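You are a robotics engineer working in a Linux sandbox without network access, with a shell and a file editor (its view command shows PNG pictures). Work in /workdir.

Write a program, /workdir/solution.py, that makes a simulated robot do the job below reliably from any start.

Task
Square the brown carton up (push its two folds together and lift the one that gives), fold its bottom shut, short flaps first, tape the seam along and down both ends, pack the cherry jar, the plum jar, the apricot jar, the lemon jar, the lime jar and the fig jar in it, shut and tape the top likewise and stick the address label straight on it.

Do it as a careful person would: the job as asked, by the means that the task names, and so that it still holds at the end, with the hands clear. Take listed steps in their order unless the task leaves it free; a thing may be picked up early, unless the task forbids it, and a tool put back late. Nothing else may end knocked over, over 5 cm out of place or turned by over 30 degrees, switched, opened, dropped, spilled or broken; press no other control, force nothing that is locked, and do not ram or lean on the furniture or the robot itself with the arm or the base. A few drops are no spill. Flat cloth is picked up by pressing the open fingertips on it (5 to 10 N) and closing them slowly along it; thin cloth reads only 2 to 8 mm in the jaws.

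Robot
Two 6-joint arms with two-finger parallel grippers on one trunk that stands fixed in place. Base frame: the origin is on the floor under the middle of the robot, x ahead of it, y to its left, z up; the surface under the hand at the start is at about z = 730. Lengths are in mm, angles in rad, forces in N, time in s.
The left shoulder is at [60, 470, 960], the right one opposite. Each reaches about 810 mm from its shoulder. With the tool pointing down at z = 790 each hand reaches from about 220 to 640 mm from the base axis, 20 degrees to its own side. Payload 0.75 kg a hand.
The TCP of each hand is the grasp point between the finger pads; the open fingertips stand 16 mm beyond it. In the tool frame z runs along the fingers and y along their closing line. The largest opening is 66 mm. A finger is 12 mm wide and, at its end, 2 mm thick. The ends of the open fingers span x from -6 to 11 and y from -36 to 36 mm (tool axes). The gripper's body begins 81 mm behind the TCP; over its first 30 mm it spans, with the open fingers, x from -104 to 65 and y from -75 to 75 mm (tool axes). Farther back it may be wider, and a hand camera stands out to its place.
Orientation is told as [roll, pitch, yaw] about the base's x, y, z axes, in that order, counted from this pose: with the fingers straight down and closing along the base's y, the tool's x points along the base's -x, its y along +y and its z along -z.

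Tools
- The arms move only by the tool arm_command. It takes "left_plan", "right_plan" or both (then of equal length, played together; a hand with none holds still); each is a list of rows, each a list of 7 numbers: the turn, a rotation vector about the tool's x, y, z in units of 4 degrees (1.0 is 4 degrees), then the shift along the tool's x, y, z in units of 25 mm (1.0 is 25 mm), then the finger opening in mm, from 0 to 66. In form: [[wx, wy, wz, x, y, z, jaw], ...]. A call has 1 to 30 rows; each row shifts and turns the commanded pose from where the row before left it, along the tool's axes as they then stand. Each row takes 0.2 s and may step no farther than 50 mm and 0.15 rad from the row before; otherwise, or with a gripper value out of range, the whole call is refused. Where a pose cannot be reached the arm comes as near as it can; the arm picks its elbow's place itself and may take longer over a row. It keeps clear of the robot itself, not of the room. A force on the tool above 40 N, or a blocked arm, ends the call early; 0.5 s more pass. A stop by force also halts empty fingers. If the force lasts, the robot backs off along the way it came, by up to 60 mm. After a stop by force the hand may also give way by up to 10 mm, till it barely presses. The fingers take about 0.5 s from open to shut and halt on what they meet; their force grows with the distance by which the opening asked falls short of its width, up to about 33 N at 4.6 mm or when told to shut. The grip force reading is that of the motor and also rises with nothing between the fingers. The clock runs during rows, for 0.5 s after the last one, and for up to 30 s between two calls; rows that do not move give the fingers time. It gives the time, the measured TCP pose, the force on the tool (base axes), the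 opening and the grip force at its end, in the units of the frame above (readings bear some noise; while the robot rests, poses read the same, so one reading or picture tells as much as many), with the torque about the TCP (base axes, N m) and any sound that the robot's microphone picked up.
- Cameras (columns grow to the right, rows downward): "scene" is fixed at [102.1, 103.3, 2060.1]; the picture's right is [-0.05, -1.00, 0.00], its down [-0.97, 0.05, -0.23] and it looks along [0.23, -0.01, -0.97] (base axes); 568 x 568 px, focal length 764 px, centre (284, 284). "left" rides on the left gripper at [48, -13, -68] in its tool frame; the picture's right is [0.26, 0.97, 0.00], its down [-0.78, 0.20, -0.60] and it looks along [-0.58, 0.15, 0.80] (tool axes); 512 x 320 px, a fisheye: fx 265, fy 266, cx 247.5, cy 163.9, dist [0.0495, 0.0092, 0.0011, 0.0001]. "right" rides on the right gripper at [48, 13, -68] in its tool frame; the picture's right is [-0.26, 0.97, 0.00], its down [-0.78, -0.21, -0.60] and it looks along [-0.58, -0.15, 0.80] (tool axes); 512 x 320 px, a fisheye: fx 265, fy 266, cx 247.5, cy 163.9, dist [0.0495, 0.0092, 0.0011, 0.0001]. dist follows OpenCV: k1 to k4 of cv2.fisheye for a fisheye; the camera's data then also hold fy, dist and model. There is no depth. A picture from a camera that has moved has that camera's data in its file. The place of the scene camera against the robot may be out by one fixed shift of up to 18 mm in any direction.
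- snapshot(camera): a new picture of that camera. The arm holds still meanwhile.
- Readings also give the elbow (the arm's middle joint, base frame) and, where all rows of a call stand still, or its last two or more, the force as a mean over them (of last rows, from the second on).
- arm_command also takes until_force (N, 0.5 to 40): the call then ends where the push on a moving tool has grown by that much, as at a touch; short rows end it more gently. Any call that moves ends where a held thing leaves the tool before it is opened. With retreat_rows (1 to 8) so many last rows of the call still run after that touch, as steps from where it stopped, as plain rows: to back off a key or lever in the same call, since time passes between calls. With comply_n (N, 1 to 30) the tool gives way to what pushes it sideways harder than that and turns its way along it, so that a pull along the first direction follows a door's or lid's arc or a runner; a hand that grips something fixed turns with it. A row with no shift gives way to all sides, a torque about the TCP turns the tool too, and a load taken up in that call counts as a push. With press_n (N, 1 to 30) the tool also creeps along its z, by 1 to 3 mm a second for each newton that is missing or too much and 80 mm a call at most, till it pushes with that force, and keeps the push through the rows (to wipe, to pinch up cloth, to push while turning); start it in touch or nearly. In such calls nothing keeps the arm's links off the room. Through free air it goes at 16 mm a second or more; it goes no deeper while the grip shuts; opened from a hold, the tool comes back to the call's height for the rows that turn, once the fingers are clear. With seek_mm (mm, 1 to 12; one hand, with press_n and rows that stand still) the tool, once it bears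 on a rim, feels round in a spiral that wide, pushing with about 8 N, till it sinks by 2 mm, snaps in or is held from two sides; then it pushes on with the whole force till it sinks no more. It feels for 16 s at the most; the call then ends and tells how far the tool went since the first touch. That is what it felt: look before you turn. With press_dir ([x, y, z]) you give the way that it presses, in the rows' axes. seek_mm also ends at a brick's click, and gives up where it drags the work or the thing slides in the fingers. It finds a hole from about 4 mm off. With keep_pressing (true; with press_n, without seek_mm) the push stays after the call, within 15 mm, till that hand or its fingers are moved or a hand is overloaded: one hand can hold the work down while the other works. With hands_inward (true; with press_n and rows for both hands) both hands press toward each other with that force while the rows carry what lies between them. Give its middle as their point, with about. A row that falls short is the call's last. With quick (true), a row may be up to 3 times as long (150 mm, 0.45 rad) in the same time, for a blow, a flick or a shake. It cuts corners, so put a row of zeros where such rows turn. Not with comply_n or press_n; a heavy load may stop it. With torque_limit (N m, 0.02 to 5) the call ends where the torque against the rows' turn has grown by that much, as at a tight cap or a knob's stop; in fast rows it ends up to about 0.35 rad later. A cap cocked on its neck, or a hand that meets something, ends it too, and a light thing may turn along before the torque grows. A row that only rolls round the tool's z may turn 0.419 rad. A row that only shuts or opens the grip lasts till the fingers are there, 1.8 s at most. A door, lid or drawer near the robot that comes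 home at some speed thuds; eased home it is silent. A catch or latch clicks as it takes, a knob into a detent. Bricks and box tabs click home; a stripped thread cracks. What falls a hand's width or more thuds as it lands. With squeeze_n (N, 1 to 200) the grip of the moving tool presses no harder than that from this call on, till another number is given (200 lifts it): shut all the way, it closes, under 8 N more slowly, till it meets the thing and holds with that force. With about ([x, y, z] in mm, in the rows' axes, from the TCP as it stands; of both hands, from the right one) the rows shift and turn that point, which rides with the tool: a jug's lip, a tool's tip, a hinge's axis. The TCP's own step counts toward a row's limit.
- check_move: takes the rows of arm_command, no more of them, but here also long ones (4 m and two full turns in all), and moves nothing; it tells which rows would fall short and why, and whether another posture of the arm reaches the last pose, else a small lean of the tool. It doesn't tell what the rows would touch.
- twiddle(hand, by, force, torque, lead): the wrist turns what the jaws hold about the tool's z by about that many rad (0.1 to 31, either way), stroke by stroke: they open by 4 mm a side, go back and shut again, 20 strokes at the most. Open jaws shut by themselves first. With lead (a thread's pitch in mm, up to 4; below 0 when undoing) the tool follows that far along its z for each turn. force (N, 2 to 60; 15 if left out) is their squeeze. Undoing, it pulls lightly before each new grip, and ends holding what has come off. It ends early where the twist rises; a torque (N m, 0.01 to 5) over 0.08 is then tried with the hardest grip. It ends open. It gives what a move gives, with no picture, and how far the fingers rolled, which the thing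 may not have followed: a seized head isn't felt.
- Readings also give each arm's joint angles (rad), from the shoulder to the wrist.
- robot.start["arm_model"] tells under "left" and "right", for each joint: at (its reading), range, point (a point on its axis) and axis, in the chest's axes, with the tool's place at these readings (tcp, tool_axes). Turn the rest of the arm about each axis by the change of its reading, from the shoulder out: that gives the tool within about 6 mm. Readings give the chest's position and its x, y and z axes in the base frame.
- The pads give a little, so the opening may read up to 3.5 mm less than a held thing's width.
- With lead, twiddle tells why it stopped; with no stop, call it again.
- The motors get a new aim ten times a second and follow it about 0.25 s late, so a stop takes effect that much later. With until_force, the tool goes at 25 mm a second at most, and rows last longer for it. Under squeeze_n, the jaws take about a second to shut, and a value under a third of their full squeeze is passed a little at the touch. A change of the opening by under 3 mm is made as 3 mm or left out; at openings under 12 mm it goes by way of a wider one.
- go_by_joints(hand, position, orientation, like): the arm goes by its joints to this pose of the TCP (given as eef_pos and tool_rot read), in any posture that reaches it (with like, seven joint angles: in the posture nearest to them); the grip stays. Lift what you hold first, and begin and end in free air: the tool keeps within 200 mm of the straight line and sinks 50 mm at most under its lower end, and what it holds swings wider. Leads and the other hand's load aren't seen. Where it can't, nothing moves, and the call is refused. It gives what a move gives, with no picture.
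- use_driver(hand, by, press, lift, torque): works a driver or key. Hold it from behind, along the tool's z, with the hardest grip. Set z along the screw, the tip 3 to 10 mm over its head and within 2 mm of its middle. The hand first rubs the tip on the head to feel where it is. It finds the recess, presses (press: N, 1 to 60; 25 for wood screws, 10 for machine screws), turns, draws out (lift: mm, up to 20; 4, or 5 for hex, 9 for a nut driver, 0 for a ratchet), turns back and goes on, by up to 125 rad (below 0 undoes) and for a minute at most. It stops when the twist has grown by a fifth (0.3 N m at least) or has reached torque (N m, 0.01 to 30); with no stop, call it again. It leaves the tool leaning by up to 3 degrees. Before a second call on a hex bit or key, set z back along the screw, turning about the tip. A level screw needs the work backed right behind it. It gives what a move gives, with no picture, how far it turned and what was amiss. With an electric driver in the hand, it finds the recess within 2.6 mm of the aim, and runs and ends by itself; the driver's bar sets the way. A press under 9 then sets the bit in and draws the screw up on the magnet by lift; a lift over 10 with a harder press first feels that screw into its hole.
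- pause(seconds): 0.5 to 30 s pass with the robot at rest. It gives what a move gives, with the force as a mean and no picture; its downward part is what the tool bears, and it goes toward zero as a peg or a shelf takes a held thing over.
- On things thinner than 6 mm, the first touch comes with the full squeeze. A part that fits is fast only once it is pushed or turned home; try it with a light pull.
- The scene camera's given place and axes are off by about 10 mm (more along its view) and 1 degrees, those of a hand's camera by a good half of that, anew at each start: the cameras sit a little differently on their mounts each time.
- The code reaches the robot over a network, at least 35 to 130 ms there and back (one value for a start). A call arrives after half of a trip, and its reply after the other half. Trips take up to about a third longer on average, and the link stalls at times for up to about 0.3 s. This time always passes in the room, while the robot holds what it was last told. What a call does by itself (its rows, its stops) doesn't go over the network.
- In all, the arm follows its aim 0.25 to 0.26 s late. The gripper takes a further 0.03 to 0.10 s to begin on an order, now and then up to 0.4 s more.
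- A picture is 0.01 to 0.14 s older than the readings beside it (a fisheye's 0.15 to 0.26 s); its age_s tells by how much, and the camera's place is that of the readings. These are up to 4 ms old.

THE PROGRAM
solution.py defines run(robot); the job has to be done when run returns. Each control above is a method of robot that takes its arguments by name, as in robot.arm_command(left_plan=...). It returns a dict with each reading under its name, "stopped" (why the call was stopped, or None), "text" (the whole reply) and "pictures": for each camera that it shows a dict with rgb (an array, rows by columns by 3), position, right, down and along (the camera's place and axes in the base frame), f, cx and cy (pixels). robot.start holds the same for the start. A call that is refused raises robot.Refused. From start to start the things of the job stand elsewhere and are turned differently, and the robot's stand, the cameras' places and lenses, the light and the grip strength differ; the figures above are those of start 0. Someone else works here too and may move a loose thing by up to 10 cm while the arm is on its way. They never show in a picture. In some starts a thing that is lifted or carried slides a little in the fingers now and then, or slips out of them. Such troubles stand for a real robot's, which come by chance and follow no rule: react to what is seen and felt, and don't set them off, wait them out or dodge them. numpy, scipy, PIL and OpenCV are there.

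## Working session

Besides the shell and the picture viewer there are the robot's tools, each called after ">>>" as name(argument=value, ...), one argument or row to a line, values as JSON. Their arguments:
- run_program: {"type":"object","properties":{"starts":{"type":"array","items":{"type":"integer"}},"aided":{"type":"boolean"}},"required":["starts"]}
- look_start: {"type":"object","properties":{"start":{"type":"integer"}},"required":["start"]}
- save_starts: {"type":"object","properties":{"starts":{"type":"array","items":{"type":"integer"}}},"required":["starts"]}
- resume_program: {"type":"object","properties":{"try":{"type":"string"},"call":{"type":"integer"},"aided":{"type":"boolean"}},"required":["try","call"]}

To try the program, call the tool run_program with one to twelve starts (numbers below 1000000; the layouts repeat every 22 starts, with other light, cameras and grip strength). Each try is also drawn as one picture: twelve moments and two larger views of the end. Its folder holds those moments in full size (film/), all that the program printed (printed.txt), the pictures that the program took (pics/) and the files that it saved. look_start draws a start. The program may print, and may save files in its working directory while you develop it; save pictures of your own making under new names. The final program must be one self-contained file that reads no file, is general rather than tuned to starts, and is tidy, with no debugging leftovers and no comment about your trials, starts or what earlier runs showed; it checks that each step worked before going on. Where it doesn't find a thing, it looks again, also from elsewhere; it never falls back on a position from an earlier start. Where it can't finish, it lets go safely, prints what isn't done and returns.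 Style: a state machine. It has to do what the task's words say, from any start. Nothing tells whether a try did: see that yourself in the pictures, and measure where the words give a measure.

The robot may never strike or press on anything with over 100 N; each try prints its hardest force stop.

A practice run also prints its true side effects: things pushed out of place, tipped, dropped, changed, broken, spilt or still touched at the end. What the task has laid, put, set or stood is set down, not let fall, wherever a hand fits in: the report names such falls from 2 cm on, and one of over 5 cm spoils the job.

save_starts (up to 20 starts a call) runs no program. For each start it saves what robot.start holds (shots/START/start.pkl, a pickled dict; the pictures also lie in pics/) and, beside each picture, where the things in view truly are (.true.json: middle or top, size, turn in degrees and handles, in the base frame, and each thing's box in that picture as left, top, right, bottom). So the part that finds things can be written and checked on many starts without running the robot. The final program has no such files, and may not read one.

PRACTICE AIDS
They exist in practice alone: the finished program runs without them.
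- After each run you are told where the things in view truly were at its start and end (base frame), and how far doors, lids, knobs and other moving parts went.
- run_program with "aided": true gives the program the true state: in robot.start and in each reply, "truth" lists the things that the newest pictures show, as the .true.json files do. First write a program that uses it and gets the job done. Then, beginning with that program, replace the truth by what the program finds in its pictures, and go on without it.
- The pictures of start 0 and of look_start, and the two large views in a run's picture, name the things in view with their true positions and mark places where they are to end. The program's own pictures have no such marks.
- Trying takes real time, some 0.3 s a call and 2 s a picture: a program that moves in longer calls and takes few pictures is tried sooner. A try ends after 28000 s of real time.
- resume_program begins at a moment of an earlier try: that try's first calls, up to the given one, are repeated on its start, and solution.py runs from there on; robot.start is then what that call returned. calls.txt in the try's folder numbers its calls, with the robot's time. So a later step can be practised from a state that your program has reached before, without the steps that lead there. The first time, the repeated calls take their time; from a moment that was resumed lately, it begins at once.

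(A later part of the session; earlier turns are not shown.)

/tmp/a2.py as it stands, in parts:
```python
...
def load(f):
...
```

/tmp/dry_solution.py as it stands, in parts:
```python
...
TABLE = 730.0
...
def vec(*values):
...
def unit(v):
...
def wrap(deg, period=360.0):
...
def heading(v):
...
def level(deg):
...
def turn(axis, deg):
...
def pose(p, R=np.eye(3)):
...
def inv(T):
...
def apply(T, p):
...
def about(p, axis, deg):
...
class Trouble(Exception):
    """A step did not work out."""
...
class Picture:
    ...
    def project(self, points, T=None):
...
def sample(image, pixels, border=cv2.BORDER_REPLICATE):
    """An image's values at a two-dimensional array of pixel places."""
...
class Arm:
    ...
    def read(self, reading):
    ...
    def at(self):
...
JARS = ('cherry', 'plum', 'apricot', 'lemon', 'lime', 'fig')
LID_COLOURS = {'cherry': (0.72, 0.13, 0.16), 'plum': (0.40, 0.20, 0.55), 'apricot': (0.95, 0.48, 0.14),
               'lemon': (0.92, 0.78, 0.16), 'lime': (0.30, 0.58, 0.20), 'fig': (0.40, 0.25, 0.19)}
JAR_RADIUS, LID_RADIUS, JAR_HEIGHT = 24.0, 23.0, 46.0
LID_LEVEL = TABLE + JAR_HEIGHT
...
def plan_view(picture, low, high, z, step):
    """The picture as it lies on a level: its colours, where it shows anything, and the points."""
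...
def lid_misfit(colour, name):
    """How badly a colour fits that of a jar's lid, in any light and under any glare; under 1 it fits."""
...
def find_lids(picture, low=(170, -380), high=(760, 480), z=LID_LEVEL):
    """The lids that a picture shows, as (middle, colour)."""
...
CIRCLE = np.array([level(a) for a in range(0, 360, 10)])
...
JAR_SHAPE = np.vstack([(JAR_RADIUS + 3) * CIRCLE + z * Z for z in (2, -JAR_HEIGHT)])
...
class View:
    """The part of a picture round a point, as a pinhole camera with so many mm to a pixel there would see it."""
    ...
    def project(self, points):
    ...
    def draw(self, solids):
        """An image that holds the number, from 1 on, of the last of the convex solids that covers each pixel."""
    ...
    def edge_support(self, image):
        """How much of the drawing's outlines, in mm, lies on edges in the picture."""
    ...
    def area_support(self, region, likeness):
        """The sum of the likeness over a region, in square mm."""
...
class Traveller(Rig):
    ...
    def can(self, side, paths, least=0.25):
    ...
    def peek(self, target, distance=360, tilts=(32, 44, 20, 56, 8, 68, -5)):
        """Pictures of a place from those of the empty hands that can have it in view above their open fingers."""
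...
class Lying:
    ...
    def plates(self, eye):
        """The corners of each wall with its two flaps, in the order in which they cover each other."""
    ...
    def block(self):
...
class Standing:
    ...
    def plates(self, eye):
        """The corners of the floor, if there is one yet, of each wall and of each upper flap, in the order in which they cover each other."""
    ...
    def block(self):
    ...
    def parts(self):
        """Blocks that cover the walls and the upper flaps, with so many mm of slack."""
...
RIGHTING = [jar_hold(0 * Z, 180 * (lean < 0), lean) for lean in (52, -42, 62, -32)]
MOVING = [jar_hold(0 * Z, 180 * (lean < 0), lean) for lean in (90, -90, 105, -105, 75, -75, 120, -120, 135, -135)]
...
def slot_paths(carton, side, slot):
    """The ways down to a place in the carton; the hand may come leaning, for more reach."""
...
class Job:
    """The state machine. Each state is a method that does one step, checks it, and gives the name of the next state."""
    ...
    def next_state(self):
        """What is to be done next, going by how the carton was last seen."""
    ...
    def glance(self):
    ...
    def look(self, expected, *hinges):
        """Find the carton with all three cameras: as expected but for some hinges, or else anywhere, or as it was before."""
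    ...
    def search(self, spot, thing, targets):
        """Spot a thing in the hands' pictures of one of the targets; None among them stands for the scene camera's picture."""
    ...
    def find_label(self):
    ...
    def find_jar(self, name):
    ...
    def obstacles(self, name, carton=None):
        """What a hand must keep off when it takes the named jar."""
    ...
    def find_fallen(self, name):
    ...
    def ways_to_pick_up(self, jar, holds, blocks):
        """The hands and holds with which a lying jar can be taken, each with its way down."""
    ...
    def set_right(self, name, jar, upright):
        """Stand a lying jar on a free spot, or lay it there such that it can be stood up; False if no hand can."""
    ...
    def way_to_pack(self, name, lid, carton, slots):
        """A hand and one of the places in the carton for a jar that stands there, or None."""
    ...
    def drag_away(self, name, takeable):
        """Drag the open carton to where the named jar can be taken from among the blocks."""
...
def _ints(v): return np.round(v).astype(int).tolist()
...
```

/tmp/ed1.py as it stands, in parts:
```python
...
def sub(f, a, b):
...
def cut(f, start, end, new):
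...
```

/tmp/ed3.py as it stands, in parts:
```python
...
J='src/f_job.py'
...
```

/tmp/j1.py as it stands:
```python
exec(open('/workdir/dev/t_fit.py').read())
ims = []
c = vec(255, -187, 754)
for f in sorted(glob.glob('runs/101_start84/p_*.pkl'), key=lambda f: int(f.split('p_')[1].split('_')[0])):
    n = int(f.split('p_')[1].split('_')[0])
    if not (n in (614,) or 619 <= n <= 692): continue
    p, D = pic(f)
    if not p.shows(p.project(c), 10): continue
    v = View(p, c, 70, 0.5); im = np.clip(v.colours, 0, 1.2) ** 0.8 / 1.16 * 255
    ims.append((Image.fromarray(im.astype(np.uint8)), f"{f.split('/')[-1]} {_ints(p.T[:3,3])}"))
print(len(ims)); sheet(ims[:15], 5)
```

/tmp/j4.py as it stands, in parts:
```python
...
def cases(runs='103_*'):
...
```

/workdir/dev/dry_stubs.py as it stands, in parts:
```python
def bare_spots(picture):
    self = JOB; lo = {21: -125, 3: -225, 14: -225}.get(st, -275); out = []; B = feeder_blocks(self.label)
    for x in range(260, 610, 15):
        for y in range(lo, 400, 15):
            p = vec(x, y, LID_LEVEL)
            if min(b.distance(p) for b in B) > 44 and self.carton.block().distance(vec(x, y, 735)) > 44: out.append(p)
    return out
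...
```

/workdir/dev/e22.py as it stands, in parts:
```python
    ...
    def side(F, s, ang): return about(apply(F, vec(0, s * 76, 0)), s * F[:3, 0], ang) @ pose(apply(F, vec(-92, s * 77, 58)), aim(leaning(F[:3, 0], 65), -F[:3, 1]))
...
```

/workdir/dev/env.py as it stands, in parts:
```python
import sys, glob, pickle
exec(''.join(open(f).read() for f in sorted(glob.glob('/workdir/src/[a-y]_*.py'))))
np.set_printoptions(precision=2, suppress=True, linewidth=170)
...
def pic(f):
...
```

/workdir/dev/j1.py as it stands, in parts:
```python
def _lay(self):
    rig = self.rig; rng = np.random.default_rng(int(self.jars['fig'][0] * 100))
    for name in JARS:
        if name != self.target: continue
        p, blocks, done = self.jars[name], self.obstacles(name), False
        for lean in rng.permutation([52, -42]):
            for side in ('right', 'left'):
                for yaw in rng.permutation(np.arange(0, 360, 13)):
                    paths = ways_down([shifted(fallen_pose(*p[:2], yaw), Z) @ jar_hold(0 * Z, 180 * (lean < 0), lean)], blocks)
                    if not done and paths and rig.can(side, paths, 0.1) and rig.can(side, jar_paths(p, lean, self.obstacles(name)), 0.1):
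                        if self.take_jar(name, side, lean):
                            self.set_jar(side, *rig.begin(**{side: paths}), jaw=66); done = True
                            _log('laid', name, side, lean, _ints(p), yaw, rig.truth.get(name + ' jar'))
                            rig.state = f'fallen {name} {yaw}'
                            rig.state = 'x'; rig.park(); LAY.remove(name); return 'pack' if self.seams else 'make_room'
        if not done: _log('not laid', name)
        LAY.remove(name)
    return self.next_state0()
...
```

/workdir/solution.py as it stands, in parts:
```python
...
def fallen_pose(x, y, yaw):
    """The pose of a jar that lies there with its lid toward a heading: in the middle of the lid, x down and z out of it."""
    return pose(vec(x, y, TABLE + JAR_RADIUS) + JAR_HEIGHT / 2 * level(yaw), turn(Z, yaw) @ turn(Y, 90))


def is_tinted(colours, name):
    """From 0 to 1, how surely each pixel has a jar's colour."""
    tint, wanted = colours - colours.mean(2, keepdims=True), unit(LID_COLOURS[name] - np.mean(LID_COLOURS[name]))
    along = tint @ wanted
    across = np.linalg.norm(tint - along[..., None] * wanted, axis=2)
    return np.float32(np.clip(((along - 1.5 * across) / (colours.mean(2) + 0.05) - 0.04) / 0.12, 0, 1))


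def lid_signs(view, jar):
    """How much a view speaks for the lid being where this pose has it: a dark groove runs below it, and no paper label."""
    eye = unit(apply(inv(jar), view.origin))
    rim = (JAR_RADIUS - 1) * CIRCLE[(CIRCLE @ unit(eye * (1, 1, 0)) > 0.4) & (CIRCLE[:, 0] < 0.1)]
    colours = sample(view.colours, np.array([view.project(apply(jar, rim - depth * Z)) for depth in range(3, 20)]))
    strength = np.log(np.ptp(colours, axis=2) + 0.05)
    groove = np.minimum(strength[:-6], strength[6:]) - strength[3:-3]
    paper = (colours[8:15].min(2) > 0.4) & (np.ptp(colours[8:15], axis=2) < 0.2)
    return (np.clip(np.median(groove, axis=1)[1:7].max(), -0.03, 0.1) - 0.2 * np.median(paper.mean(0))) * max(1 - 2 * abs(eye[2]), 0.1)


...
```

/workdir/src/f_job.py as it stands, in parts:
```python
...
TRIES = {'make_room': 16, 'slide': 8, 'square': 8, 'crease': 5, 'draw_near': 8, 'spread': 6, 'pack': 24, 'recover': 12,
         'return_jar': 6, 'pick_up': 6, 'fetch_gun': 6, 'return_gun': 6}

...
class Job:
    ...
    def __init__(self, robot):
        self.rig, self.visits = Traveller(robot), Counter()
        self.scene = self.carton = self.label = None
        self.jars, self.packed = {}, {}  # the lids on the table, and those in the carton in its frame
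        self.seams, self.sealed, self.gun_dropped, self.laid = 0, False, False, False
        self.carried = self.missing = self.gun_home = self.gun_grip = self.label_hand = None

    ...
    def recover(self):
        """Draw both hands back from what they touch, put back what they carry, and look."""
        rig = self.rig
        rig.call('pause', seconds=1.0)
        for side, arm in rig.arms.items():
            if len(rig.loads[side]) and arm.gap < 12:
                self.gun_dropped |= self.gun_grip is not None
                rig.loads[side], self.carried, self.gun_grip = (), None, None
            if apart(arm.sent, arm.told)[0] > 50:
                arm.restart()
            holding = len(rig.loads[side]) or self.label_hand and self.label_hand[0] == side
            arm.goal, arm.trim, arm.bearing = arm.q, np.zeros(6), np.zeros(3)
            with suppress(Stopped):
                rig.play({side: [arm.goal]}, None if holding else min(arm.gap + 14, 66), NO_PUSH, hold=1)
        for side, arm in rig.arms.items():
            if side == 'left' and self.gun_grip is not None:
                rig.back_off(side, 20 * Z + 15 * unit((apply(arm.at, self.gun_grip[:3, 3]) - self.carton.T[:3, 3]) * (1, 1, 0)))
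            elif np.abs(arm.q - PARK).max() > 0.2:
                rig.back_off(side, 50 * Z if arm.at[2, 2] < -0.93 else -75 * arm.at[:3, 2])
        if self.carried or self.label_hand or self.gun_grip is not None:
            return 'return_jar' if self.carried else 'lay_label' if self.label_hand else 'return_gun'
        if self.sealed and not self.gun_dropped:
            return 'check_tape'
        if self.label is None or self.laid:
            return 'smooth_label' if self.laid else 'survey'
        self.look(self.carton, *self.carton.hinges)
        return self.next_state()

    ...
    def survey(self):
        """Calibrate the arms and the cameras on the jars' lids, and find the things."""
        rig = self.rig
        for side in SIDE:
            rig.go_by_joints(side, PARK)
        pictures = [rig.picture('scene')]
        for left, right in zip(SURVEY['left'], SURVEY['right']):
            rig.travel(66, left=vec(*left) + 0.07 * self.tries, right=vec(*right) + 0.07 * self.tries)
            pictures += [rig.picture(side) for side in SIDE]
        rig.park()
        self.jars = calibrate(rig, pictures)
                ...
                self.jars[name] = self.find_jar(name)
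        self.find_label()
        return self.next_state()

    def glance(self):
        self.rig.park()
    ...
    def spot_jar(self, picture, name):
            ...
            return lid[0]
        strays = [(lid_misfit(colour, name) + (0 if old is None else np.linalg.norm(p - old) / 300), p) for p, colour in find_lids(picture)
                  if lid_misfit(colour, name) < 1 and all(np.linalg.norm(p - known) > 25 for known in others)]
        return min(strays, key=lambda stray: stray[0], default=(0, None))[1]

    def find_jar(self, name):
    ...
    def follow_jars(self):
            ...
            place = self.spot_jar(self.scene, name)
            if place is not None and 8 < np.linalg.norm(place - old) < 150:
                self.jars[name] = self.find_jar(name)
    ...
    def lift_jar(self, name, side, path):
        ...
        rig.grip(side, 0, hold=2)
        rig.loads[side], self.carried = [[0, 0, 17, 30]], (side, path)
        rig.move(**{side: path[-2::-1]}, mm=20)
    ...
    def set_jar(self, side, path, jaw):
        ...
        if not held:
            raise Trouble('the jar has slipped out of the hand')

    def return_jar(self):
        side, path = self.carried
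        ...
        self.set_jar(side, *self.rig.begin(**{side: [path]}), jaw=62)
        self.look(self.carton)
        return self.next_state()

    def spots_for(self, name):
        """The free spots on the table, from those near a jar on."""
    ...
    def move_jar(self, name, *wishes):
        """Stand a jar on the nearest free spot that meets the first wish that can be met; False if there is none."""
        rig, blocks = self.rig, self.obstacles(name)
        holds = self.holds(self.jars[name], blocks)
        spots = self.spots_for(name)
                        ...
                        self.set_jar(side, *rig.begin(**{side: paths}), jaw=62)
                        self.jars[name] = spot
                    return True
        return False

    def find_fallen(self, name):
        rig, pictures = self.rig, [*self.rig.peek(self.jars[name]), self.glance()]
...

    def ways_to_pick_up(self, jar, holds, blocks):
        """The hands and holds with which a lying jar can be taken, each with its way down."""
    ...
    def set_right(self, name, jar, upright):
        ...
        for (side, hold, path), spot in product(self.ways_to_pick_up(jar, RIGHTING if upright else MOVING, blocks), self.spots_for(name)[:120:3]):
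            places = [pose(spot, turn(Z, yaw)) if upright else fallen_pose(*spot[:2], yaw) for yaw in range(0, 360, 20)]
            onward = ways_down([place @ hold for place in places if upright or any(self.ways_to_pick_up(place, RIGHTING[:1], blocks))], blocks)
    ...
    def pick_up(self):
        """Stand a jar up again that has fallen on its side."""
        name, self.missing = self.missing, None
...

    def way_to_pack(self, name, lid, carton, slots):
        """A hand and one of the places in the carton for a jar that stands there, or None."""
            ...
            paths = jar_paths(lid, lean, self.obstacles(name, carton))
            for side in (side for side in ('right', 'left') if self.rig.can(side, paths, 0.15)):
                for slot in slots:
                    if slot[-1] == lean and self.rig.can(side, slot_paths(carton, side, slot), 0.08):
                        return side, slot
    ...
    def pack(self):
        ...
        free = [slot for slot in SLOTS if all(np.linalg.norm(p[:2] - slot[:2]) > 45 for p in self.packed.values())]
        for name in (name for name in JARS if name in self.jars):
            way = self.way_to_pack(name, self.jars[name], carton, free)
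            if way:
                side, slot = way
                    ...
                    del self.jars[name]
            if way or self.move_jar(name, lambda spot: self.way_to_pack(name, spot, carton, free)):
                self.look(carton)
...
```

```bash
cd /workdir && cat > src/d_fallen.py <<'E'


# ---------------------------------------------------------------- a jar that has slipped, and may lie on its side

JAR_ENDS = [(JAR_RADIUS - 1) * CIRCLE - depth * Z for depth in (0, JAR_HEIGHT)]


def standing_pose(x, y, yaw):
    return pose(vec(x, y, LID_LEVEL), turn(Z, yaw))


def fallen_pose(x, y, yaw):
    """The pose of a jar that lies there with its lid toward a heading: in the middle of the lid, x down and z out of it."""
    return pose(vec(x, y, TABLE + JAR_RADIUS) + JAR_HEIGHT / 2 * level(yaw), turn(Z, yaw) @ turn(Y, 90))


def is_tinted(colours, name):
    """From 0 to 1, how surely each pixel has a jar's colour."""
    tint, wanted = [(c - c.mean(-1, keepdims=True)) / (c.mean(-1, keepdims=True) + 0.05) for c in (colours, np.array(LID_COLOURS[name]))]
    along = tint @ unit(wanted)
    across = np.linalg.norm(tint - along[..., None] * unit(wanted), axis=2)
    return np.float32(np.clip((along - 1.5 * across - 0.5 * np.linalg.norm(wanted) + 0.19) / 0.12, 0, 1))


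def lid_signs(view, jar):
    """How much a view speaks for the lid being where this pose has it: a dark groove runs below it, and no paper label."""
    eye = unit(apply(inv(jar), view.origin))
    rim = (JAR_RADIUS - 1) * CIRCLE[(CIRCLE @ unit(eye * (1, 1, 0)) > 0.4) & (CIRCLE[:, 0] < 0.1)]
    colours = sample(view.colours, np.array([view.project(apply(jar, rim - depth * Z)) for depth in range(3, 20)]))
    strength = np.log(np.ptp(colours, axis=2) + 0.05)
    groove = np.minimum(strength[:-6], strength[6:]) - strength[3:-3]
    paper = (colours[8:15].min(2) > 0.4) & (np.ptp(colours[8:15], axis=2) < 0.2)
    return (np.clip(np.median(groove, axis=1)[1:7].max(), -0.03, 0.1) - 0.2 * np.median(paper.mean(0))) * max(1 - 2 * abs(eye[2]), 0.1)


def spot_loose(pictures, name, near, reach, clutter):
    """The pose of a jar, standing or lying, within reach of a place, or None. What the clutter covers tells nothing."""
    def views_of(centre, reach, scale):
        views = [View(picture, centre, reach, scale) for picture in pictures]
        return [(view, (is_tinted(view.colours, name) - np.float32(0.25)) * (view.shown & (view.draw(clutter) == 0))) for view in views]

    def score(jar):
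        total, ends = 0, [apply(jar, end) for end in JAR_ENDS]
        for view, tinted in views:
            image = view.draw([np.vstack(ends), ends[int(apply(inv(jar), view.origin)[2] < -JAR_HEIGHT / 2)]])
            total += view.area_support(image > 0, tinted) + 3 * view.edge_support(image)
        return total

    def fit(model, yaw):
        return model(*climb(lambda values: score(model(*values)), vec(*middle[:2], yaw), np.diag([3.0, 3, 6]), (1, 0.5, 0.2)))

    grid = np.array([(near[0] + x, near[1] + y, TABLE + JAR_RADIUS) for x, y in product(range(-reach, reach + 1, 5), repeat=2)])
    blobs = [(view, cv2.blur(np.maximum(tinted, 0), (22, 22)) - 1.5 * cv2.blur(np.maximum(tinted, 0), (60, 60))) for view, tinted in views_of(near, reach + 90, 2)]
    cover = sum(sample(blob, view.project(grid)[None], cv2.BORDER_CONSTANT)[0] for view, blob in blobs)
    middle = grid[np.argmax(cover - np.linalg.norm(grid - near, axis=1) / 1000)]
    views = views_of(middle, 55, 0.7)
    jar = max([fit(standing_pose, 0), *[fit(fallen_pose, yaw) for yaw in range(0, 180, 30)]], key=score)
    if score(jar) < 800:
        return None
    turned = about(apply(jar, -JAR_HEIGHT / 2 * Z), Z, 180) @ jar
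    return jar if jar[2, 2] > 0.5 else max((jar, turned), key=lambda jar: sum(lid_signs(view, jar) for view, _ in views))
E
cat > /tmp/j5.py <<'E'
__name__ = 'x'; exec(open('/tmp/j4.py').read())
_climb = climb
def climb(score, *a):
    v = _climb(score, *a); scores.append(round(score(v))); return v
def show(tag, name, J, c, yaw):
    if J is None: return print(tag, name.ljust(7), None, scores[0], max(scores[1:]))
    m = apply(J, -23 * Z)
    print(tag, name.ljust(7), np.round(m - c)[:2], 'UP   ' if J[2, 2] > .5 else f'{wrap(heading(J[:3, 2]) - (yaw or 0)):5.0f}', scores[0], max(scores[1:]), '' if (J[2, 2] > .5) == (yaw is None) and np.linalg.norm((m - c)[:2]) < 8 else '<<<<<<<<')
for d, job, name, t, P, close, D in cases():
    log = open(f'runs/103_start{d}/log.txt').read()
    t = D['truth'].get(name + ' jar')
    m = re.search(rf"laid {name} \w+ -?\d+ \[.*?\] (\d+) (\{{.*\}})", log)
    if t is None: t = eval(m[2]) if d not in ('125',) or name != 'apricot' else t
    if t is None: continue
    yaw = t['yaw'] + 90 + 180 * round((int(m[1]) - t['yaw'] - 90) / 180)
    c = apply(D['fix'], t['centre'])
    clutter = lambda name: [*job.carton.plates(Z), *[lid + JAR_SHAPE for other, lid in job.jars.items() if other != name]]
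    scores = []; J = spot_loose(P, name, job.jars[name], 200, clutter(name)); show(d.ljust(4) + 'far  ', name, J, c, yaw)
    if close and d != '124': scores = []; J = spot_loose(P + close, name, c + (5, 5, 0), 30, clutter(name)); show(d.ljust(4) + 'close', name, J, c, yaw)
    if len(sys.argv) > 1:
        for other, lid in job.jars.items():
            if other != name and np.linalg.norm(lid - c) < 150 and other + ' jar' in D['truth']:
                scores = []; J = spot_loose(P + close, other, lid + (30, -40, 0), 200, clutter(other)); show(d.ljust(4) + 'up   ', other, J, apply(D['fix'], D['truth'][other + ' jar']['centre']), None)
E
timeout 550 python3 /tmp/j5.py up
```

```text
124 far   apricot [ 1. -1.]   179 1789 2091 
125 far   cherry  [ 1. -1.]     1 1716 2103 
125 close cherry  [ 2. -1.]    -1 2157 2754 
125 up    plum    [ 1. -1.] UP    4528 3903 
125 up    lemon   [-0. -1.] UP    4469 3554 
125 up    fig     [ 1. -1.] UP    4231 3379 
125 far   apricot [-2.  7.]    -1 1930 2253 
125 up    lime    [-2.  1.] UP    3004 2499 
126 far   lemon   [ 0. -0.]     1 1762 2455 
126 close lemon   [ 0. -1.]     2 2710 3578 
126 up    fig     [ 1. -1.] UP    5535 4277 
126 far   fig     [-0. -0.]     0 3838 4911 
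126 close fig     [-0. -1.]     2 5343 6868 
127 far   apricot [1. 1.]    -3 3509 3912 
127 close apricot [1. 2.]    -2 4781 5565 
127 up    lemon   [1. 1.] UP    6485 5568 
127 far   lime    [ 2. -0.]  -180 2743 3255 
127 far   lime    [1. 0.]     1 2675 3427 
127 close lime    [1. 0.]     2 3953 4912 
128 far   plum    [-2. -5.]     0 2358 2591 
128 close plum    [-2. -4.]     0 3686 4016 
128 up    lemon   [-3. -1.] UP    3502 2987 
128 up    lime    [-1. -2.] UP    2144 1909 
128 far   lemon   [-3. -2.]    -1 778 993 
128 up    lime    [-0. -3.] UP    1768 1663 
128 up    fig     [-0.  2.] UP    2097 1760 
129 far   cherry  [ 0. -2.]    -2 2476 2905 
129 close cherry  [ 0. -2.]    -1 3615 4332 
129 up    plum    [ 0. -1.] UP    4994 3903 
129 up    lime    [ 0. -1.] UP    3859 2844 
129 far   lime    [-1. -1.]     1 2318 2838 
129 close lime    [-1. -1.]     0 3590 4486 
130 far   plum    [ 3. -3.]     0 1566 1879 
130 close plum    [ 2. -2.]     2 1940 2505 
130 up    lemon   [2. 0.] UP    5063 4235 
130 up    fig     [ 2. -5.] UP    3204 2202 
130 far   plum    [ 3. -3.]     0 1857 2454 
130 close plum    [ 3. -3.]     0 2314 3064 
130 up    lemon   [2. 0.] UP    5283 4279 
130 up    fig     [ 3. -5.] UP    5182 4001 
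130 far   plum    [ 3. -4.]  -178 1689 2330 
130 close plum    [ 3. -4.]  -178 2175 3228 
130 up    fig     [ 3. -6.] UP    5424 4059 
66  far   cherry  None 494 581
66  up    plum    None -404 -59
66  up    lime    [ 1. -0.] UP    2895 2325 
66  up    fig     [ 1. -0.] UP    1963 1549 
82  far   apricot [0. 0.]  -176 1811 1939 
82  close apricot [0. 0.]     2 2511 2682 
82  up    lemon   [ 1. -1.] UP    4066 3352 
82  up    fig     [-0. -1.] UP    2368 1987 
82  far   lime    [-1.  2.]  -178 2386 2532 
82  close lime    [-1.  2.]     1 3646 3984 
84  far   plum    [-4. -4.]   177 2244 2458 
84  close plum    [-4. -4.]    -2 3149 3416 
84  up    lemon   [-2. -1.] UP    3571 2990 
84  up    lime    [-1. -1.] UP    1960 1743 
84  far   lemon   [-2. -0.]    -7 1418 1618 
84  close lemon   [-2.  0.]    -3 2426 2864 
84  up    lime    [-2. -2.] UP    3055 2630 
84  far   fig     [-1.  3.]     0 2793 3145 
84  close fig     [-1.  3.]     1 3345 3897 
87  far   plum    [2. 0.]    -1 2980 3761 
87  close plum    [3. 2.]     0 3987 4928 
```

```bash
cd /workdir && cat > /tmp/j6.py <<'E'
__name__ = 'x'; exec(open('/tmp/j4.py').read())
_climb = climb
def climb(score, *a):
    v = _climb(score, *a); scores.append((round(score(v)), _ints(v[:2]))); return v
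for d, job, name, t, P, close, D in list(cases())[::2]:
    out = []
    for other in JARS:
        if other != name and (other not in job.jars or np.linalg.norm(job.jars[other] - job.jars[name]) > 330):
            scores = []; J = spot_loose(P, other, job.jars[name], 200, [*job.carton.plates(Z), *[lid + JAR_SHAPE for o, lid in job.jars.items() if o != other], apply(D['fix'], (D['truth'].get(name + ' jar') or t)['centre']) + 22 * Z + 1.2 * JAR_SHAPE])
            out.append((other, *max(scores)))
    print(d, _ints(job.jars[name][:2]), out)
E
timeout 550 python3 /tmp/j6.py; grep -n "def feeder_blocks" -A6 src/e_label.py; grep -n "class Lying" -A40 src/d_carton.py | grep -n -A5 "parts\|def block"
```

```text
124 [429, -168] [('cherry', 515, [441, -172]), ('plum', 515, [441, -172])]
125 [559, 98] [('cherry', 728, [546, 99]), ('plum', 728, [546, 99]), ('lemon', 728, [546, 99]), ('fig', 4318, [663, 276])]
126 [328, -202] [('cherry', 1368, [326, -199]), ('plum', 1368, [326, -199]), ('apricot', 1368, [326, -199]), ('lemon', 1368, [326, -199]), ('lime', 1368, [326, -199])]
127 [574, 100] [('cherry', 1261, [568, 94]), ('plum', 1261, [568, 94]), ('apricot', 763, [711, 81]), ('lemon', 1261, [568, 94]), ('fig', 3863, [741, 103])]
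128 [465, -210] [('cherry', 730, [465, -215]), ('apricot', 730, [465, -215])]
129 [308, -199] [('apricot', 1044, [312, -203]), ('fig', 2479, [509, -425])]
130 [355, -165] [('cherry', 1177, [349, -162]), ('lime', 1177, [349, -162])]
130 [340, -245] [('cherry', 1522, [341, -244]), ('lime', 1522, [341, -244])]
82 [462, -177] [('cherry', 450, [470, -185]), ('plum', 450, [470, -185]), ('lime', 450, [470, -185])]
84 [465, -209] [('cherry', 615, [465, -210]), ('apricot', 615, [465, -210])]
84 [251, -154] [('cherry', 991, [254, -165]), ('plum', 991, [254, -165]), ('apricot', 991, [254, -165]), ('lemon', 991, [254, -165]), ('lime', 991, [254, -165])]
9:def feeder_blocks(label):
10-    """The feeder, and the end of the label that stands out from it."""
11-    return [Block(label @ pose([24, 0, -38]), [60, 61, 38]), Block(label, [*LABEL_HALF, 1])]
12-
13-
14-LABEL_TILT, LABEL_PINCH = 22, vec(-40, 0, 0)
15-
4:13-    parts, strides, hinges = (), np.diag([4.0, 4, 1.5, 3]), [3]
5-14-
6-15-    def __init__(self, x, y, yaw, opening):
7-16-        self.values, self.opening = vec(x, y, yaw, opening), opening
8-17-        self.T = pose([x, y, TABLE], turn(Z, yaw))
9-18-        self.slope = vec(0, -cos(opening), sin(opening)) * SHORT
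--
28:37-    def block(self):
29-38-        return Block(self.middle, [DEEP / 2 + FLAP, (LONG + abs(self.slope[1])) / 2, self.slope[2] / 2 + 8])
30-39-
31-40-
32-41-class Standing:
33-42-    """The carton on one end. Its frame is in the middle of the upper rim, x along the long walls.
```

```bash
cd /workdir && cat /tmp/ed1.py && sed -n 1,22p src/a_core.py && cat > /tmp/e2.py <<'E'
exec(open('/tmp/ed1.py').read())
sub('b_jars', '''def bare_spots(picture):
    """Places on the table, at the level of a lid, where the picture shows room for a jar."""
    colours, shown, points = plan_view(picture, (190, -350), (700, 430), TABLE, 5.0)
    pale = shown & (colours.min(2) > 0.5) & (np.ptp(colours, axis=2) < 0.14)
''', '''def bare_table(picture, low, high):
    """The picture as it lies on the table: its colours, where it is as pale as the table, and the points."""
    colours, shown, points = plan_view(picture, low, high, TABLE, 5.0)
    return colours, shown & (colours.min(2) > 0.5) & (np.ptp(colours, axis=2) < 0.14), points


def bare_spots(picture):
    """Places on the table, at the level of a lid, where the picture shows room for a jar."""
    colours, pale, points = bare_table(picture, (190, -350), (700, 430))
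''')
E
```

```text
import re
def sub(f, a, b):
    s = open(f).read(); assert s.count(a) == 1, (f, a, s.count(a)); open(f, 'w').write(s.replace(a, b))
def cut(f, start, end, new):
    s = open(f).read(); i = s.index(start); j = s.index(end, i); open(f, 'w').write(s[:i] + new + s[j:])
"""Set up a flat carton, tape its bottom, pack six jars, tape its top and label it.

Lengths are in mm and in the base frame; poses are 4 x 4 matrices.
"""
import math
import re
from collections import Counter
from contextlib import suppress
from functools import cached_property
from itertools import product

import cv2
import numpy as np
from scipy.optimize import least_squares
from scipy.sparse.csgraph import dijkstra

# ---------------------------------------------------------------- geometry

TABLE = 730.0
X, Y, Z = np.eye(3)
DOWN = np.diag([-1.0, 1.0, -1.0])
SIDE = {'left': 1.0, 'right': -1.0}
```

```bash
cd /workdir && cp -r src /tmp/src_103 && cat > /tmp/e2.py <<'E'
exec(open('/tmp/ed1.py').read())
B, D, F, A = ['/workdir/src/' + n + '.py' for n in ('b_jars', 'd_fallen', 'f_job', 'a_core')]
sub(A, "from scipy.sparse.csgraph import dijkstra\n", "from scipy.sparse.csgraph import dijkstra\nfrom scipy.spatial import KDTree\n")
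sub(B, '''def bare_spots(picture):
    """Places on the table, at the level of a lid, where the picture shows room for a jar."""
    colours, shown, points = plan_view(picture, (190, -350), (700, 430), TABLE, 5.0)
    pale = shown & (colours.min(2) > 0.5) & (np.ptp(colours, axis=2) < 0.14)
''', '''def table_view(picture, low, high):
    """The picture as it lies on the table: its colours, where they are as pale as the table, and the points."""
    colours, shown, points = plan_view(picture, low, high, TABLE, 5.0)
    return colours, shown & (colours.min(2) > 0.5) & (np.ptp(colours, axis=2) < 0.14), points


def bare_spots(picture):
    """Places on the table, at the level of a lid, where the picture shows room for a jar."""
    colours, pale, points = table_view(picture, (190, -350), (700, 430))
''')
sub(D, '''def standing_pose(''', '''class Clutter:
    """The low things on the table that are no part of the job, as one obstacle: all that a picture shows beside the known blocks."""

    def __init__(self, picture, known):
        _, pale, points = table_view(picture, (120, -520), (860, 560))
        strange = ~pale & np.all([block.distance(points + 8 * Z) > 30 for block in known], axis=0)
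        self.tree = KDTree(points[cv2.morphologyEx(strange.astype(np.uint8), cv2.MORPH_OPEN, np.ones((3, 3))) > 0][:, :2])

    def distance(self, points):
        return np.hypot(self.tree.query(points[..., :2])[0], np.maximum(points[..., 2] - TABLE - 48, 0)) - 4


def standing_pose(''')
cut(D, 'def spot_loose(', '    def views_of', '''def spot_loose(pictures, name, places, hiding):
    """The pose of a jar that stands or lies at one of the places, or None. What the hiding solids cover tells nothing."""
''')
sub(D, "view.draw(clutter)", "view.draw(hiding)")
sub(D, "def score(jar):", "def score(jar, edges=3):")
sub(D, "+ 3 * view.edge_support", "+ edges * view.edge_support")
cut(D, "    grid = np.array", "    views = views_of(middle", '''    centre = places.mean(0)
    tints = [(view, np.maximum(tinted, 0)) for view, tinted in views_of(centre, np.abs(places - centre).max() + 90, 2)]
    blobs = [(view, cv2.blur(tinted, (22, 22)) - 1.5 * cv2.blur(tinted, (60, 60))) for view, tinted in tints]
    middle = places[np.argmax(sum(sample(blob, view.project(places)[None], cv2.BORDER_CONSTANT)[0] for view, blob in blobs))]
''')
sub(D, "if score(jar) < 800:", "if score(jar, edges=0) < 250:")

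sub(F, "self.scene = self.carton = self.label = None", "self.scene = self.carton = self.label = self.clutter = None")
sub(F, "        self.find_label()\n        return self.next_state()\n", "        self.find_label()\n        self.clutter = Clutter(self.scene, [self.carton.block(), *self.obstacles(None)])\n        return self.next_state()\n")
sub(F, '''        strays = [(lid_misfit(colour, name) + (0 if old is None else np.linalg.norm(p - old) / 300), p) for p, colour in find_lids(picture)
                  if lid_misfit(colour, name) < 1 and all(np.linalg.norm(p - known) > 25 for known in others)]
        return min(strays, key=lambda stray: stray[0], default=(0, None))[1]
''', '''        strays = [(lid_misfit(colour, name), 0 if old is None else np.linalg.norm(p - old), p) for p, colour in find_lids(picture)
                  if all(np.linalg.norm(p - known) > 25 for known in others) and all(part.distance(p) > 10 for part in self.carton.parts[:1])]
        strays = [(misfit + distance / 300, p) for misfit, distance, p in strays if misfit < 1 and distance < 160]
        return min(strays, key=lambda stray: stray[0], default=(0, None))[1]
''')
sub(F, "if place is not None and 8 < np.linalg.norm(place - old) < 150:", "if place is not None and np.linalg.norm(place - old) > 8:")
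sub(F, "rig.loads[side], self.carried = [[0, 0, 17, 30]], (side, path)", "rig.loads[side], self.carried, self.missing = [[0, 0, 17, 30]], (side, path), name")
sub(F, '''            raise Trouble('the jar has slipped out of the hand')
''', '''            raise Trouble('the jar has slipped out of the hand')
        self.missing = None
''')
sub(F, '''                self.gun_dropped |= self.gun_grip is not None
''', '''                if self.carried:
                    self.jars[self.missing] = vec(*arm.at[:2, 3], LID_LEVEL)
                self.gun_dropped |= self.gun_grip is not None
''')
cut(F, "    def find_fallen(", "    def ways_to_pick_up", '''    def find_loose(self, name):
        """Find a jar by its colour round its last known place, and look at it from close above."""
        def places(centre, reach):
            grid = np.array([(centre[0] + x, centre[1] + y, TABLE + JAR_RADIUS) for x, y in product(range(-reach, reach + 1, 5), repeat=2)])
            return grid[self.clutter.distance(grid) > 0]

        rig, near = self.rig, self.jars[name]
        pictures = [*rig.peek(near, (360, 270, 430)[self.tries % 3]), self.glance()]
        hiding = [*self.carton.plates(Z), *[lid + JAR_SHAPE for other, lid in self.jars.items() if other != name]]
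        jar = spot_loose(pictures, name, places(near, 180), hiding)
        if jar is None:
            return standing_pose(*self.find_jar(name)[:2], 0)
        middle = apply(jar, -JAR_HEIGHT / 2 * Z)
        closer = spot_loose(pictures + rig.peek(jar[:3, 3], 190, (-5, 8, 20, 32)), name, places(middle, 20), hiding)
        return jar if closer is None else closer

''')
sub(F, '''        rig, blocks = self.rig, self.obstacles(name)
        for (side, hold, path), spot''', '''        rig, blocks = self.rig, [*self.obstacles(name), self.clutter]
        for (side, hold, path), spot''')
sub(F, "[pose(spot, turn(Z, yaw)) if upright else fallen_pose(*spot[:2], yaw) for yaw", "[(standing_pose if upright else fallen_pose)(*spot[:2], yaw) for yaw")
sub(F, '''                self.jars[name] = spot
                return True
        return False

    def pick_up''', '''                self.jars[name], self.missing = spot, None if upright else name
                return True
        return False

    def pick_up''')
cut(F, '        """Stand a jar up again', "        self.look(self.carton)\n        return self.next_state()\n\n    def clear_away", '''        """Find a jar that has slipped or is not where it was, and stand it up if it lies on its side."""
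        name = self.missing
        jar = self.find_loose(name)
        self.note(f'loose {np.round(apply(jar, -23 * Z))} {jar[2, 2]:.0f} {heading(jar[:3, 2]):.0f} {getattr(self.rig, "recent", {}).get(name + " jar")}')
        self.jars[name] = vec(*jar[:2, 3], LID_LEVEL)
        if jar[2, 2] > 0.5:
            self.missing = None
        elif not self.set_right(name, jar, upright=True) and not self.set_right(name, jar, upright=False):
            return self.drag_away(name, lambda blocks: any(self.ways_to_pick_up(jar, RIGHTING + MOVING, [*blocks, self.clutter])))
''')
sub(F, "def way_to_pack(self, name, lid, carton, slots):", "def way_to_pack(self, name, lid, carton, slots, least=0.15):")
sub(F, "if self.rig.can(side, paths, 0.15)):\n                for slot in slots:\n                    if slot[-1] == lean and self.rig.can(side, slot_paths(carton, side, slot), 0.08):",
       "if self.rig.can(side, paths, least)):\n                for slot in slots:\n                    if slot[-1] == lean and self.rig.can(side, slot_paths(carton, side, slot), min(least, 0.08)):")
sub(F, '''        for name in (name for name in JARS if name in self.jars):
            way = self.way_to_pack(name, self.jars[name], carton, free)
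''', '''        for least, name in product((0.15, 0.05), sorted(self.jars, key=JARS.index)):
            way = self.way_to_pack(name, self.jars[name], carton, free, least)
''')
sub(F, "self.way_to_pack(name, spot, carton, free)):", "self.way_to_pack(name, spot, carton, free, least)):")
sub(F, "'pick_up': 6", "'pick_up': 8")
E
python3 /tmp/e2.py && sed -i 's/p, blocks, done = self.jars\[name\], self.obstacles(name), False/p, blocks, done = self.jars[name], [*self.obstacles(name), self.clutter], False/' dev/j1.py && cat > /tmp/j7.py <<'E'
exec(open('/workdir/dev/env.py').read())
import re
Job.lay = None
tiles = []
for d in sorted(glob.glob('/workdir/runs/103_*')):
    cks = sorted(glob.glob(d + '/ck_*_make_room.pkl'), key=lambda f: int(re.search(r'ck_(\d+)', f)[1]))
    job, _ = pickle.load(open(cks[0], 'rb')); n0 = int(re.search(r'ck_(\d+)', cks[0])[1])
    f = [p for p in sorted(glob.glob(d + '/p_*scene.pkl'), key=lambda f: int(re.search(r'/p_(\d+)', f)[1])) if int(re.search(r'/p_(\d+)', p)[1]) <= n0][-1]
    p, D = pic(f)
    C = Clutter(p, [job.carton.block(), *job.obstacles(None)])
    colours, pale, points = table_view(p, (120, -520), (860, 560))
    im = np.clip(colours * 200, 0, 255); im[C.distance(points) < 0] *= (1, 0.3, 0.3); im[C.distance(points) < 0] += (60, 0, 0)
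    tiles.append(cv2.resize(np.clip(im, 0, 255)[::-1, ::-1], None, fx=1.8, fy=1.8))
    print(d[-3:], [round(float(C.distance(l - 20 * Z))) for l in job.jars.values()])
cv2.imwrite('/workdir/v/a.png', np.vstack([np.hstack(tiles[k:k + 3]) for k in range(0, 12, 3)]).astype(np.uint8)[..., ::-1])
E
timeout 300 python3 /tmp/j7.py
```

```text
124 [166, 67, 194, 108, 258, 217]
125 [192, 137, 105, 90, 119, 227]
126 [82, 189, 134, 63, 71, 168]
127 [223, 81, 85, 131, 119, 71]
128 [131, 109, 124, 150, 205, 58]
129 [106, 199, 143, 184, 97, 125]
130 [141, 142, 85, 242, 104, 154]
t66 [155, 100, 161, 110, 222, 131]
t73 [70, 207, 98, 116, 112, 192]
t82 [69, 187, 138, 66, 69, 171]
t84 [136, 105, 124, 150, 201, 58]
t87 [68, 74, 205, 77, 230, 67]
```

View /workdir/v/a.png

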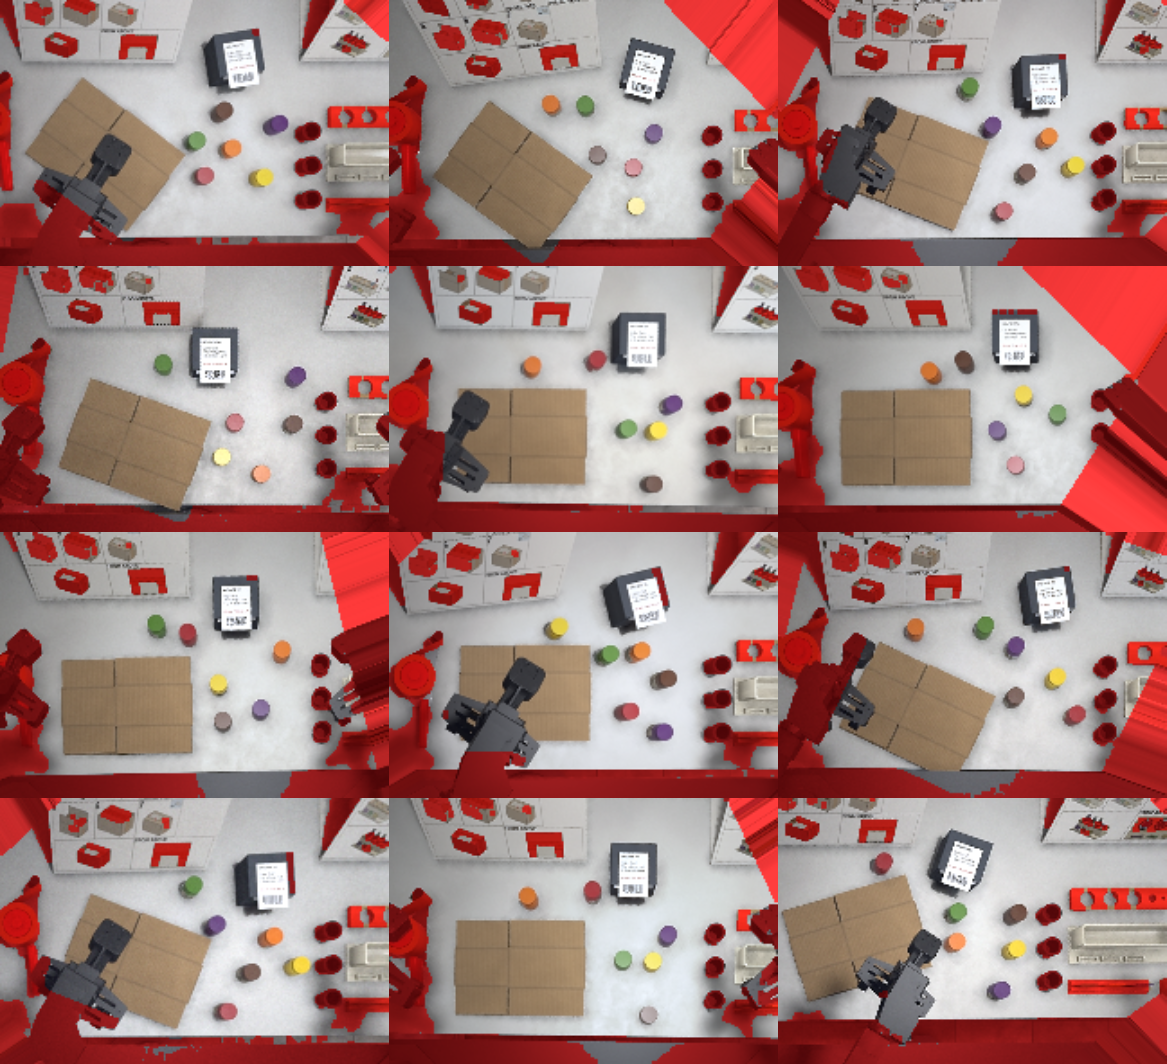

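```bash
cd /workdir && cat > /tmp/j8.py <<'E'
__name__ = 'x'; exec(open('/tmp/j4.py').read())
def clutter_of(d):
    cks = sorted(glob.glob(d + '/ck_*_make_room.pkl'), key=lambda f: int(re.search(r'ck_(\d+)', f)[1]))
    job, _ = pickle.load(open(cks[0], 'rb')); n0 = int(re.search(r'ck_(\d+)', cks[0])[1])
    f = [p for p in sorted(glob.glob(d + '/p_*scene.pkl'), key=lambda f: int(re.search(r'/p_(\d+)', f)[1])) if int(re.search(r'/p_(\d+)', p)[1]) <= n0][-1]
    return Clutter(pic(f)[0], [job.carton.block(), *job.obstacles(None)])
class Did(Exception): pass
for k, (d, job, name, t, P, close, D) in enumerate(cases()):
    if k % 2 != int(sys.argv[1]): continue
    job.clutter = clutter_of(f'runs/103_start{d}'); rig = job.rig
    seq = [P[:-1], close if d != '124' else []]
    rig.peek = lambda *a: seq.pop(0); job.scene = P[-1]; job.glance = lambda: P[-1]; job.tries = 0
    def fj(name): raise Trouble('not found')
    job.find_jar = fj; job.note = lambda *a: None
    t = D['truth'].get(name + ' jar') or t
    def begin(jaw=None, **c): raise Did(f'{list(c)} lean {math.degrees(math.acos(-list(c.values())[0][0][-1][2, 2])):.0f}')
    rig.begin = begin; rig.park = lambda *a: None
    sr = job.set_right
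    def set_right(name, jar, upright):
        global mode; mode = upright, np.round(apply(jar, -23 * Z) - apply(D['fix'], t['centre']))[:2]; return sr(name, jar, upright)
    job.set_right = set_right; mode = None; t0 = time.time()
    da = job.drag_away
    def drag_away(*a):
        global mode; mode = 'drag'; return da(*a)
    job.drag_away = drag_away
    try: r = job.pick_up()
    except (Did, Trouble) as e: r = e
    print(d, name, t['centre'], mode, r, f'{time.time() - t0:.0f}s', flush=True)
E
(timeout 500 python3 /tmp/j8.py 0 > /tmp/o0.txt 2>&1 &  timeout 500 python3 /tmp/j8.py 1 > /tmp/o1.txt 2>&1; wait); cat /tmp/o0.txt /tmp/o1.txt
```

```text
124 apricot [434.0, -177.0, 754.0] (False, array([1., 0.])) ['right'] lean 15 0s
125 apricot [549.0, 97.0, 754.0] (True, array([-1.,  1.])) ['left'] lean 28 0s
126 fig [326.0, -200.0, 754.0] (True, array([-0., -0.])) ['right'] lean 38 0s
127 lime [568.0, 97.0, 754.0] drag ['left'] lean 41 0s
128 plum [469.0, -206.0, 754.0] (False, array([-2., -4.])) ['right'] lean 0 0s
129 cherry [312.0, -204.0, 754.0] (True, array([ 0., -1.])) ['right'] lean 28 0s
130 plum [350.0, -169.0, 754.0] drag ['left'] lean 44 0s
130 plum [342.0, -249.0, 754.0] (False, array([ 3., -4.])) ['right'] lean 0 0s
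82 apricot [468.0, -186.0, 754.0] (False, array([ 0., -1.])) ['right'] lean 0 0s
84 plum [470.0, -207.0, 754.0] (False, array([-4., -4.])) ['right'] lean 0 0s
84 fig [254.0, -164.0, 754.0] (True, array([-2.,  3.])) ['right'] lean 38 0s
125 cherry [397.0, -204.0, 754.0] (False, array([ 1., -1.])) ['right'] lean 15 0s
126 lemon [383.0, -244.0, 754.0] (False, array([ 1., -1.])) ['right'] lean 0 0s
127 apricot [289.0, -163.0, 754.0] (True, array([-1.,  2.])) ['right'] lean 48 0s
127 lime [568.0, 97.0, 754.0] (True, array([1., 1.])) ['left'] lean 38 0s
128 lemon [398.0, -170.0, 754.0] (True, array([-3., -2.])) ['right'] lean 48 0s
129 lime [428.0, -219.0, 754.0] (False, array([-1., -1.])) ['right'] lean 0 0s
130 plum [350.0, -169.0, 754.0] (False, array([ 2., -3.])) ['right'] lean 15 0s
66 cherry [380.0, -211.0, 754.0] None not found 0s
82 lime [611.0, 216.0, 754.0] (True, array([-2.,  2.])) ['left'] lean 38 0s
84 lemon [404.0, -167.0, 754.0] (True, array([-2., -0.])) ['right'] lean 48 0s
87 plum [657.0, -280.0, 754.0] drag ['left'] lean 42 1s
```

```bash
cd /workdir && cat > /tmp/j9.py <<'E'
src = open('/tmp/j8.py').read(); exec(src[:src.index('class Did')])
_climb = climb
def climb(score, *a):
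    v = _climb(score, *a); print(round(score(v)), _ints(v)); return v
for d, job, name, t, P, close, D in cases('103_start66'):
    C = clutter_of(f'runs/103_start{d}'); near = job.jars[name]; print({n: _ints(p) for n, p in job.jars.items()})
    grid = np.array([(near[0] + x, near[1] + y, TABLE + JAR_RADIUS) for x, y in product(range(-180, 181, 5), repeat=2)]); grid = grid[C.distance(grid) > 0]
    hiding = [*job.carton.plates(Z), *[lid + JAR_SHAPE for other, lid in job.jars.items() if other != name]]
    print(spot_loose(P, name, grid, hiding))
    tiles = []
    for p in P:
        v = View(p, vec(380, -211, 754), 110, 0.7); tiles += [np.vstack([np.clip(v.colours * 200, 0, 255), np.repeat((is_tinted(v.colours, name) * (v.shown & (v.draw(hiding) == 0)))[..., None] * 255, 3, 2)])]
    cv2.imwrite('/workdir/v/a.png', np.hstack(tiles).astype(np.uint8)[..., ::-1]); break
E
timeout 100 python3 /tmp/j9.py
```

```text
{'cherry': [476, -145, 776], 'plum': [299, -178, 776], 'apricot': [515, -118, 776], 'lemon': [578, 99, 776], 'lime': [520, -215, 776], 'fig': [441, -188, 776]}
494 [384, -209, 3]
481 [389, -205, -3]
581 [383, -209, 82]
471 [381, -211, 76]
509 [379, -209, 85]
427 [385, -207, 186]
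468 [378, -210, 175]
None
```

View /workdir/v/a.png

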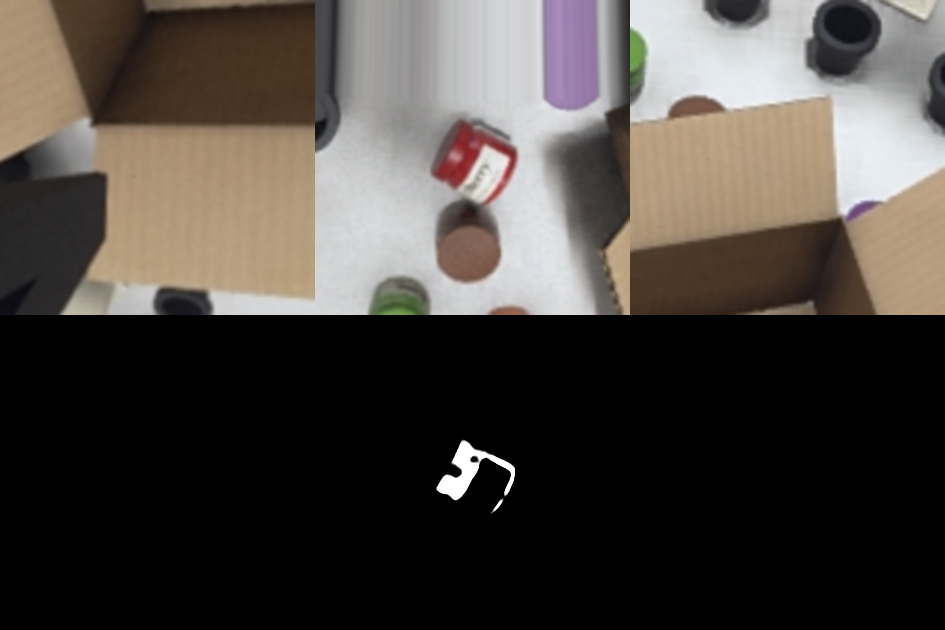

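```bash
cd /workdir && cat > /tmp/e3.py <<'E'
exec(open('/tmp/ed1.py').read())
D = '/workdir/src/d_fallen.py'
sub(D, "def score(jar, edges=3):", "def score(jar):")
sub(D, "+ edges * view.edge_support", "+ 3 * view.edge_support")
sub(D, "    if score(jar, edges=0) < 250:\n        return None\n", "")
sub(D, "    middle = places[np.argmax(sum(sample(blob, view.project(places)[None], cv2.BORDER_CONSTANT)[0] for view, blob in blobs))]\n",
"""    cover = sum(sample(blob, view.project(places)[None], cv2.BORDER_CONSTANT)[0] for view, blob in blobs)
    if cover.max() < 0.12:
        return None
    middle = places[np.argmax(cover)]
""")
E
python3 /tmp/e3.py; timeout 100 python3 /tmp/j9.py | tail -4; cat > /tmp/j6.py <<'E'
src = open('/tmp/j8.py').read(); exec(src[:src.index('class Did')])
for d, job, name, t, P, close, D in list(cases())[::2]:
    out = []; C = clutter_of(f'runs/103_start{d}'); near = job.jars[name]
    grid = np.array([(near[0] + x, near[1] + y, TABLE + JAR_RADIUS) for x, y in product(range(-180, 181, 5), repeat=2)]); grid = grid[C.distance(grid) > 0]
    for other in JARS:
        if other != name and (other not in job.jars or np.linalg.norm(job.jars[other] - job.jars[name]) > 330):
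            J = spot_loose(P, other, grid, [*job.carton.plates(Z), *[lid + JAR_SHAPE for o, lid in job.jars.items() if o != other], apply(D['fix'], (D['truth'].get(name + ' jar') or t)['centre']) + 22 * Z + 1.2 * JAR_SHAPE])
            out.append((other, None if J is None else _ints(J[:2, 3])))
    print(d, _ints(job.jars[name][:2]), out)
E
timeout 400 python3 /tmp/j6.py; python3 dev/mk.py troubles=0; timeout 150 python3 dev/dry.py 3 | tail -3
```

```text
[[  -0.      0.99   -0.15  379.99]
 [  -0.     -0.15   -0.99 -231.64]
 [  -1.      0.      0.    754.  ]
 [   0.      0.      0.      1.  ]]
124 [429, -168] [('cherry', None), ('plum', None)]
125 [559, 98] [('cherry', None), ('plum', None), ('lemon', None), ('fig', [716, 93])]
126 [328, -202] [('cherry', None), ('plum', None), ('apricot', None), ('lemon', None), ('lime', None)]
127 [574, 100] [('cherry', None), ('plum', None), ('apricot', [712, 151]), ('lemon', None), ('fig', [732, 94])]
128 [465, -210] [('cherry', None), ('apricot', None)]
129 [308, -199] [('apricot', None), ('fig', None)]
130 [355, -165] [('cherry', None), ('lime', None)]
130 [340, -245] [('cherry', None), ('lime', None)]
82 [462, -177] [('cherry', None), ('plum', None), ('lime', None)]
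84 [465, -209] [('cherry', None), ('apricot', None)]
84 [251, -154] [('cherry', None), ('plum', None), ('apricot', None), ('lemon', None), ('lime', None)]
The carton is packed, taped and labelled.
start 3: check_label t=1120 jar moves 10 slides 2 cpu 9 {'square': (-20, 90)}
```

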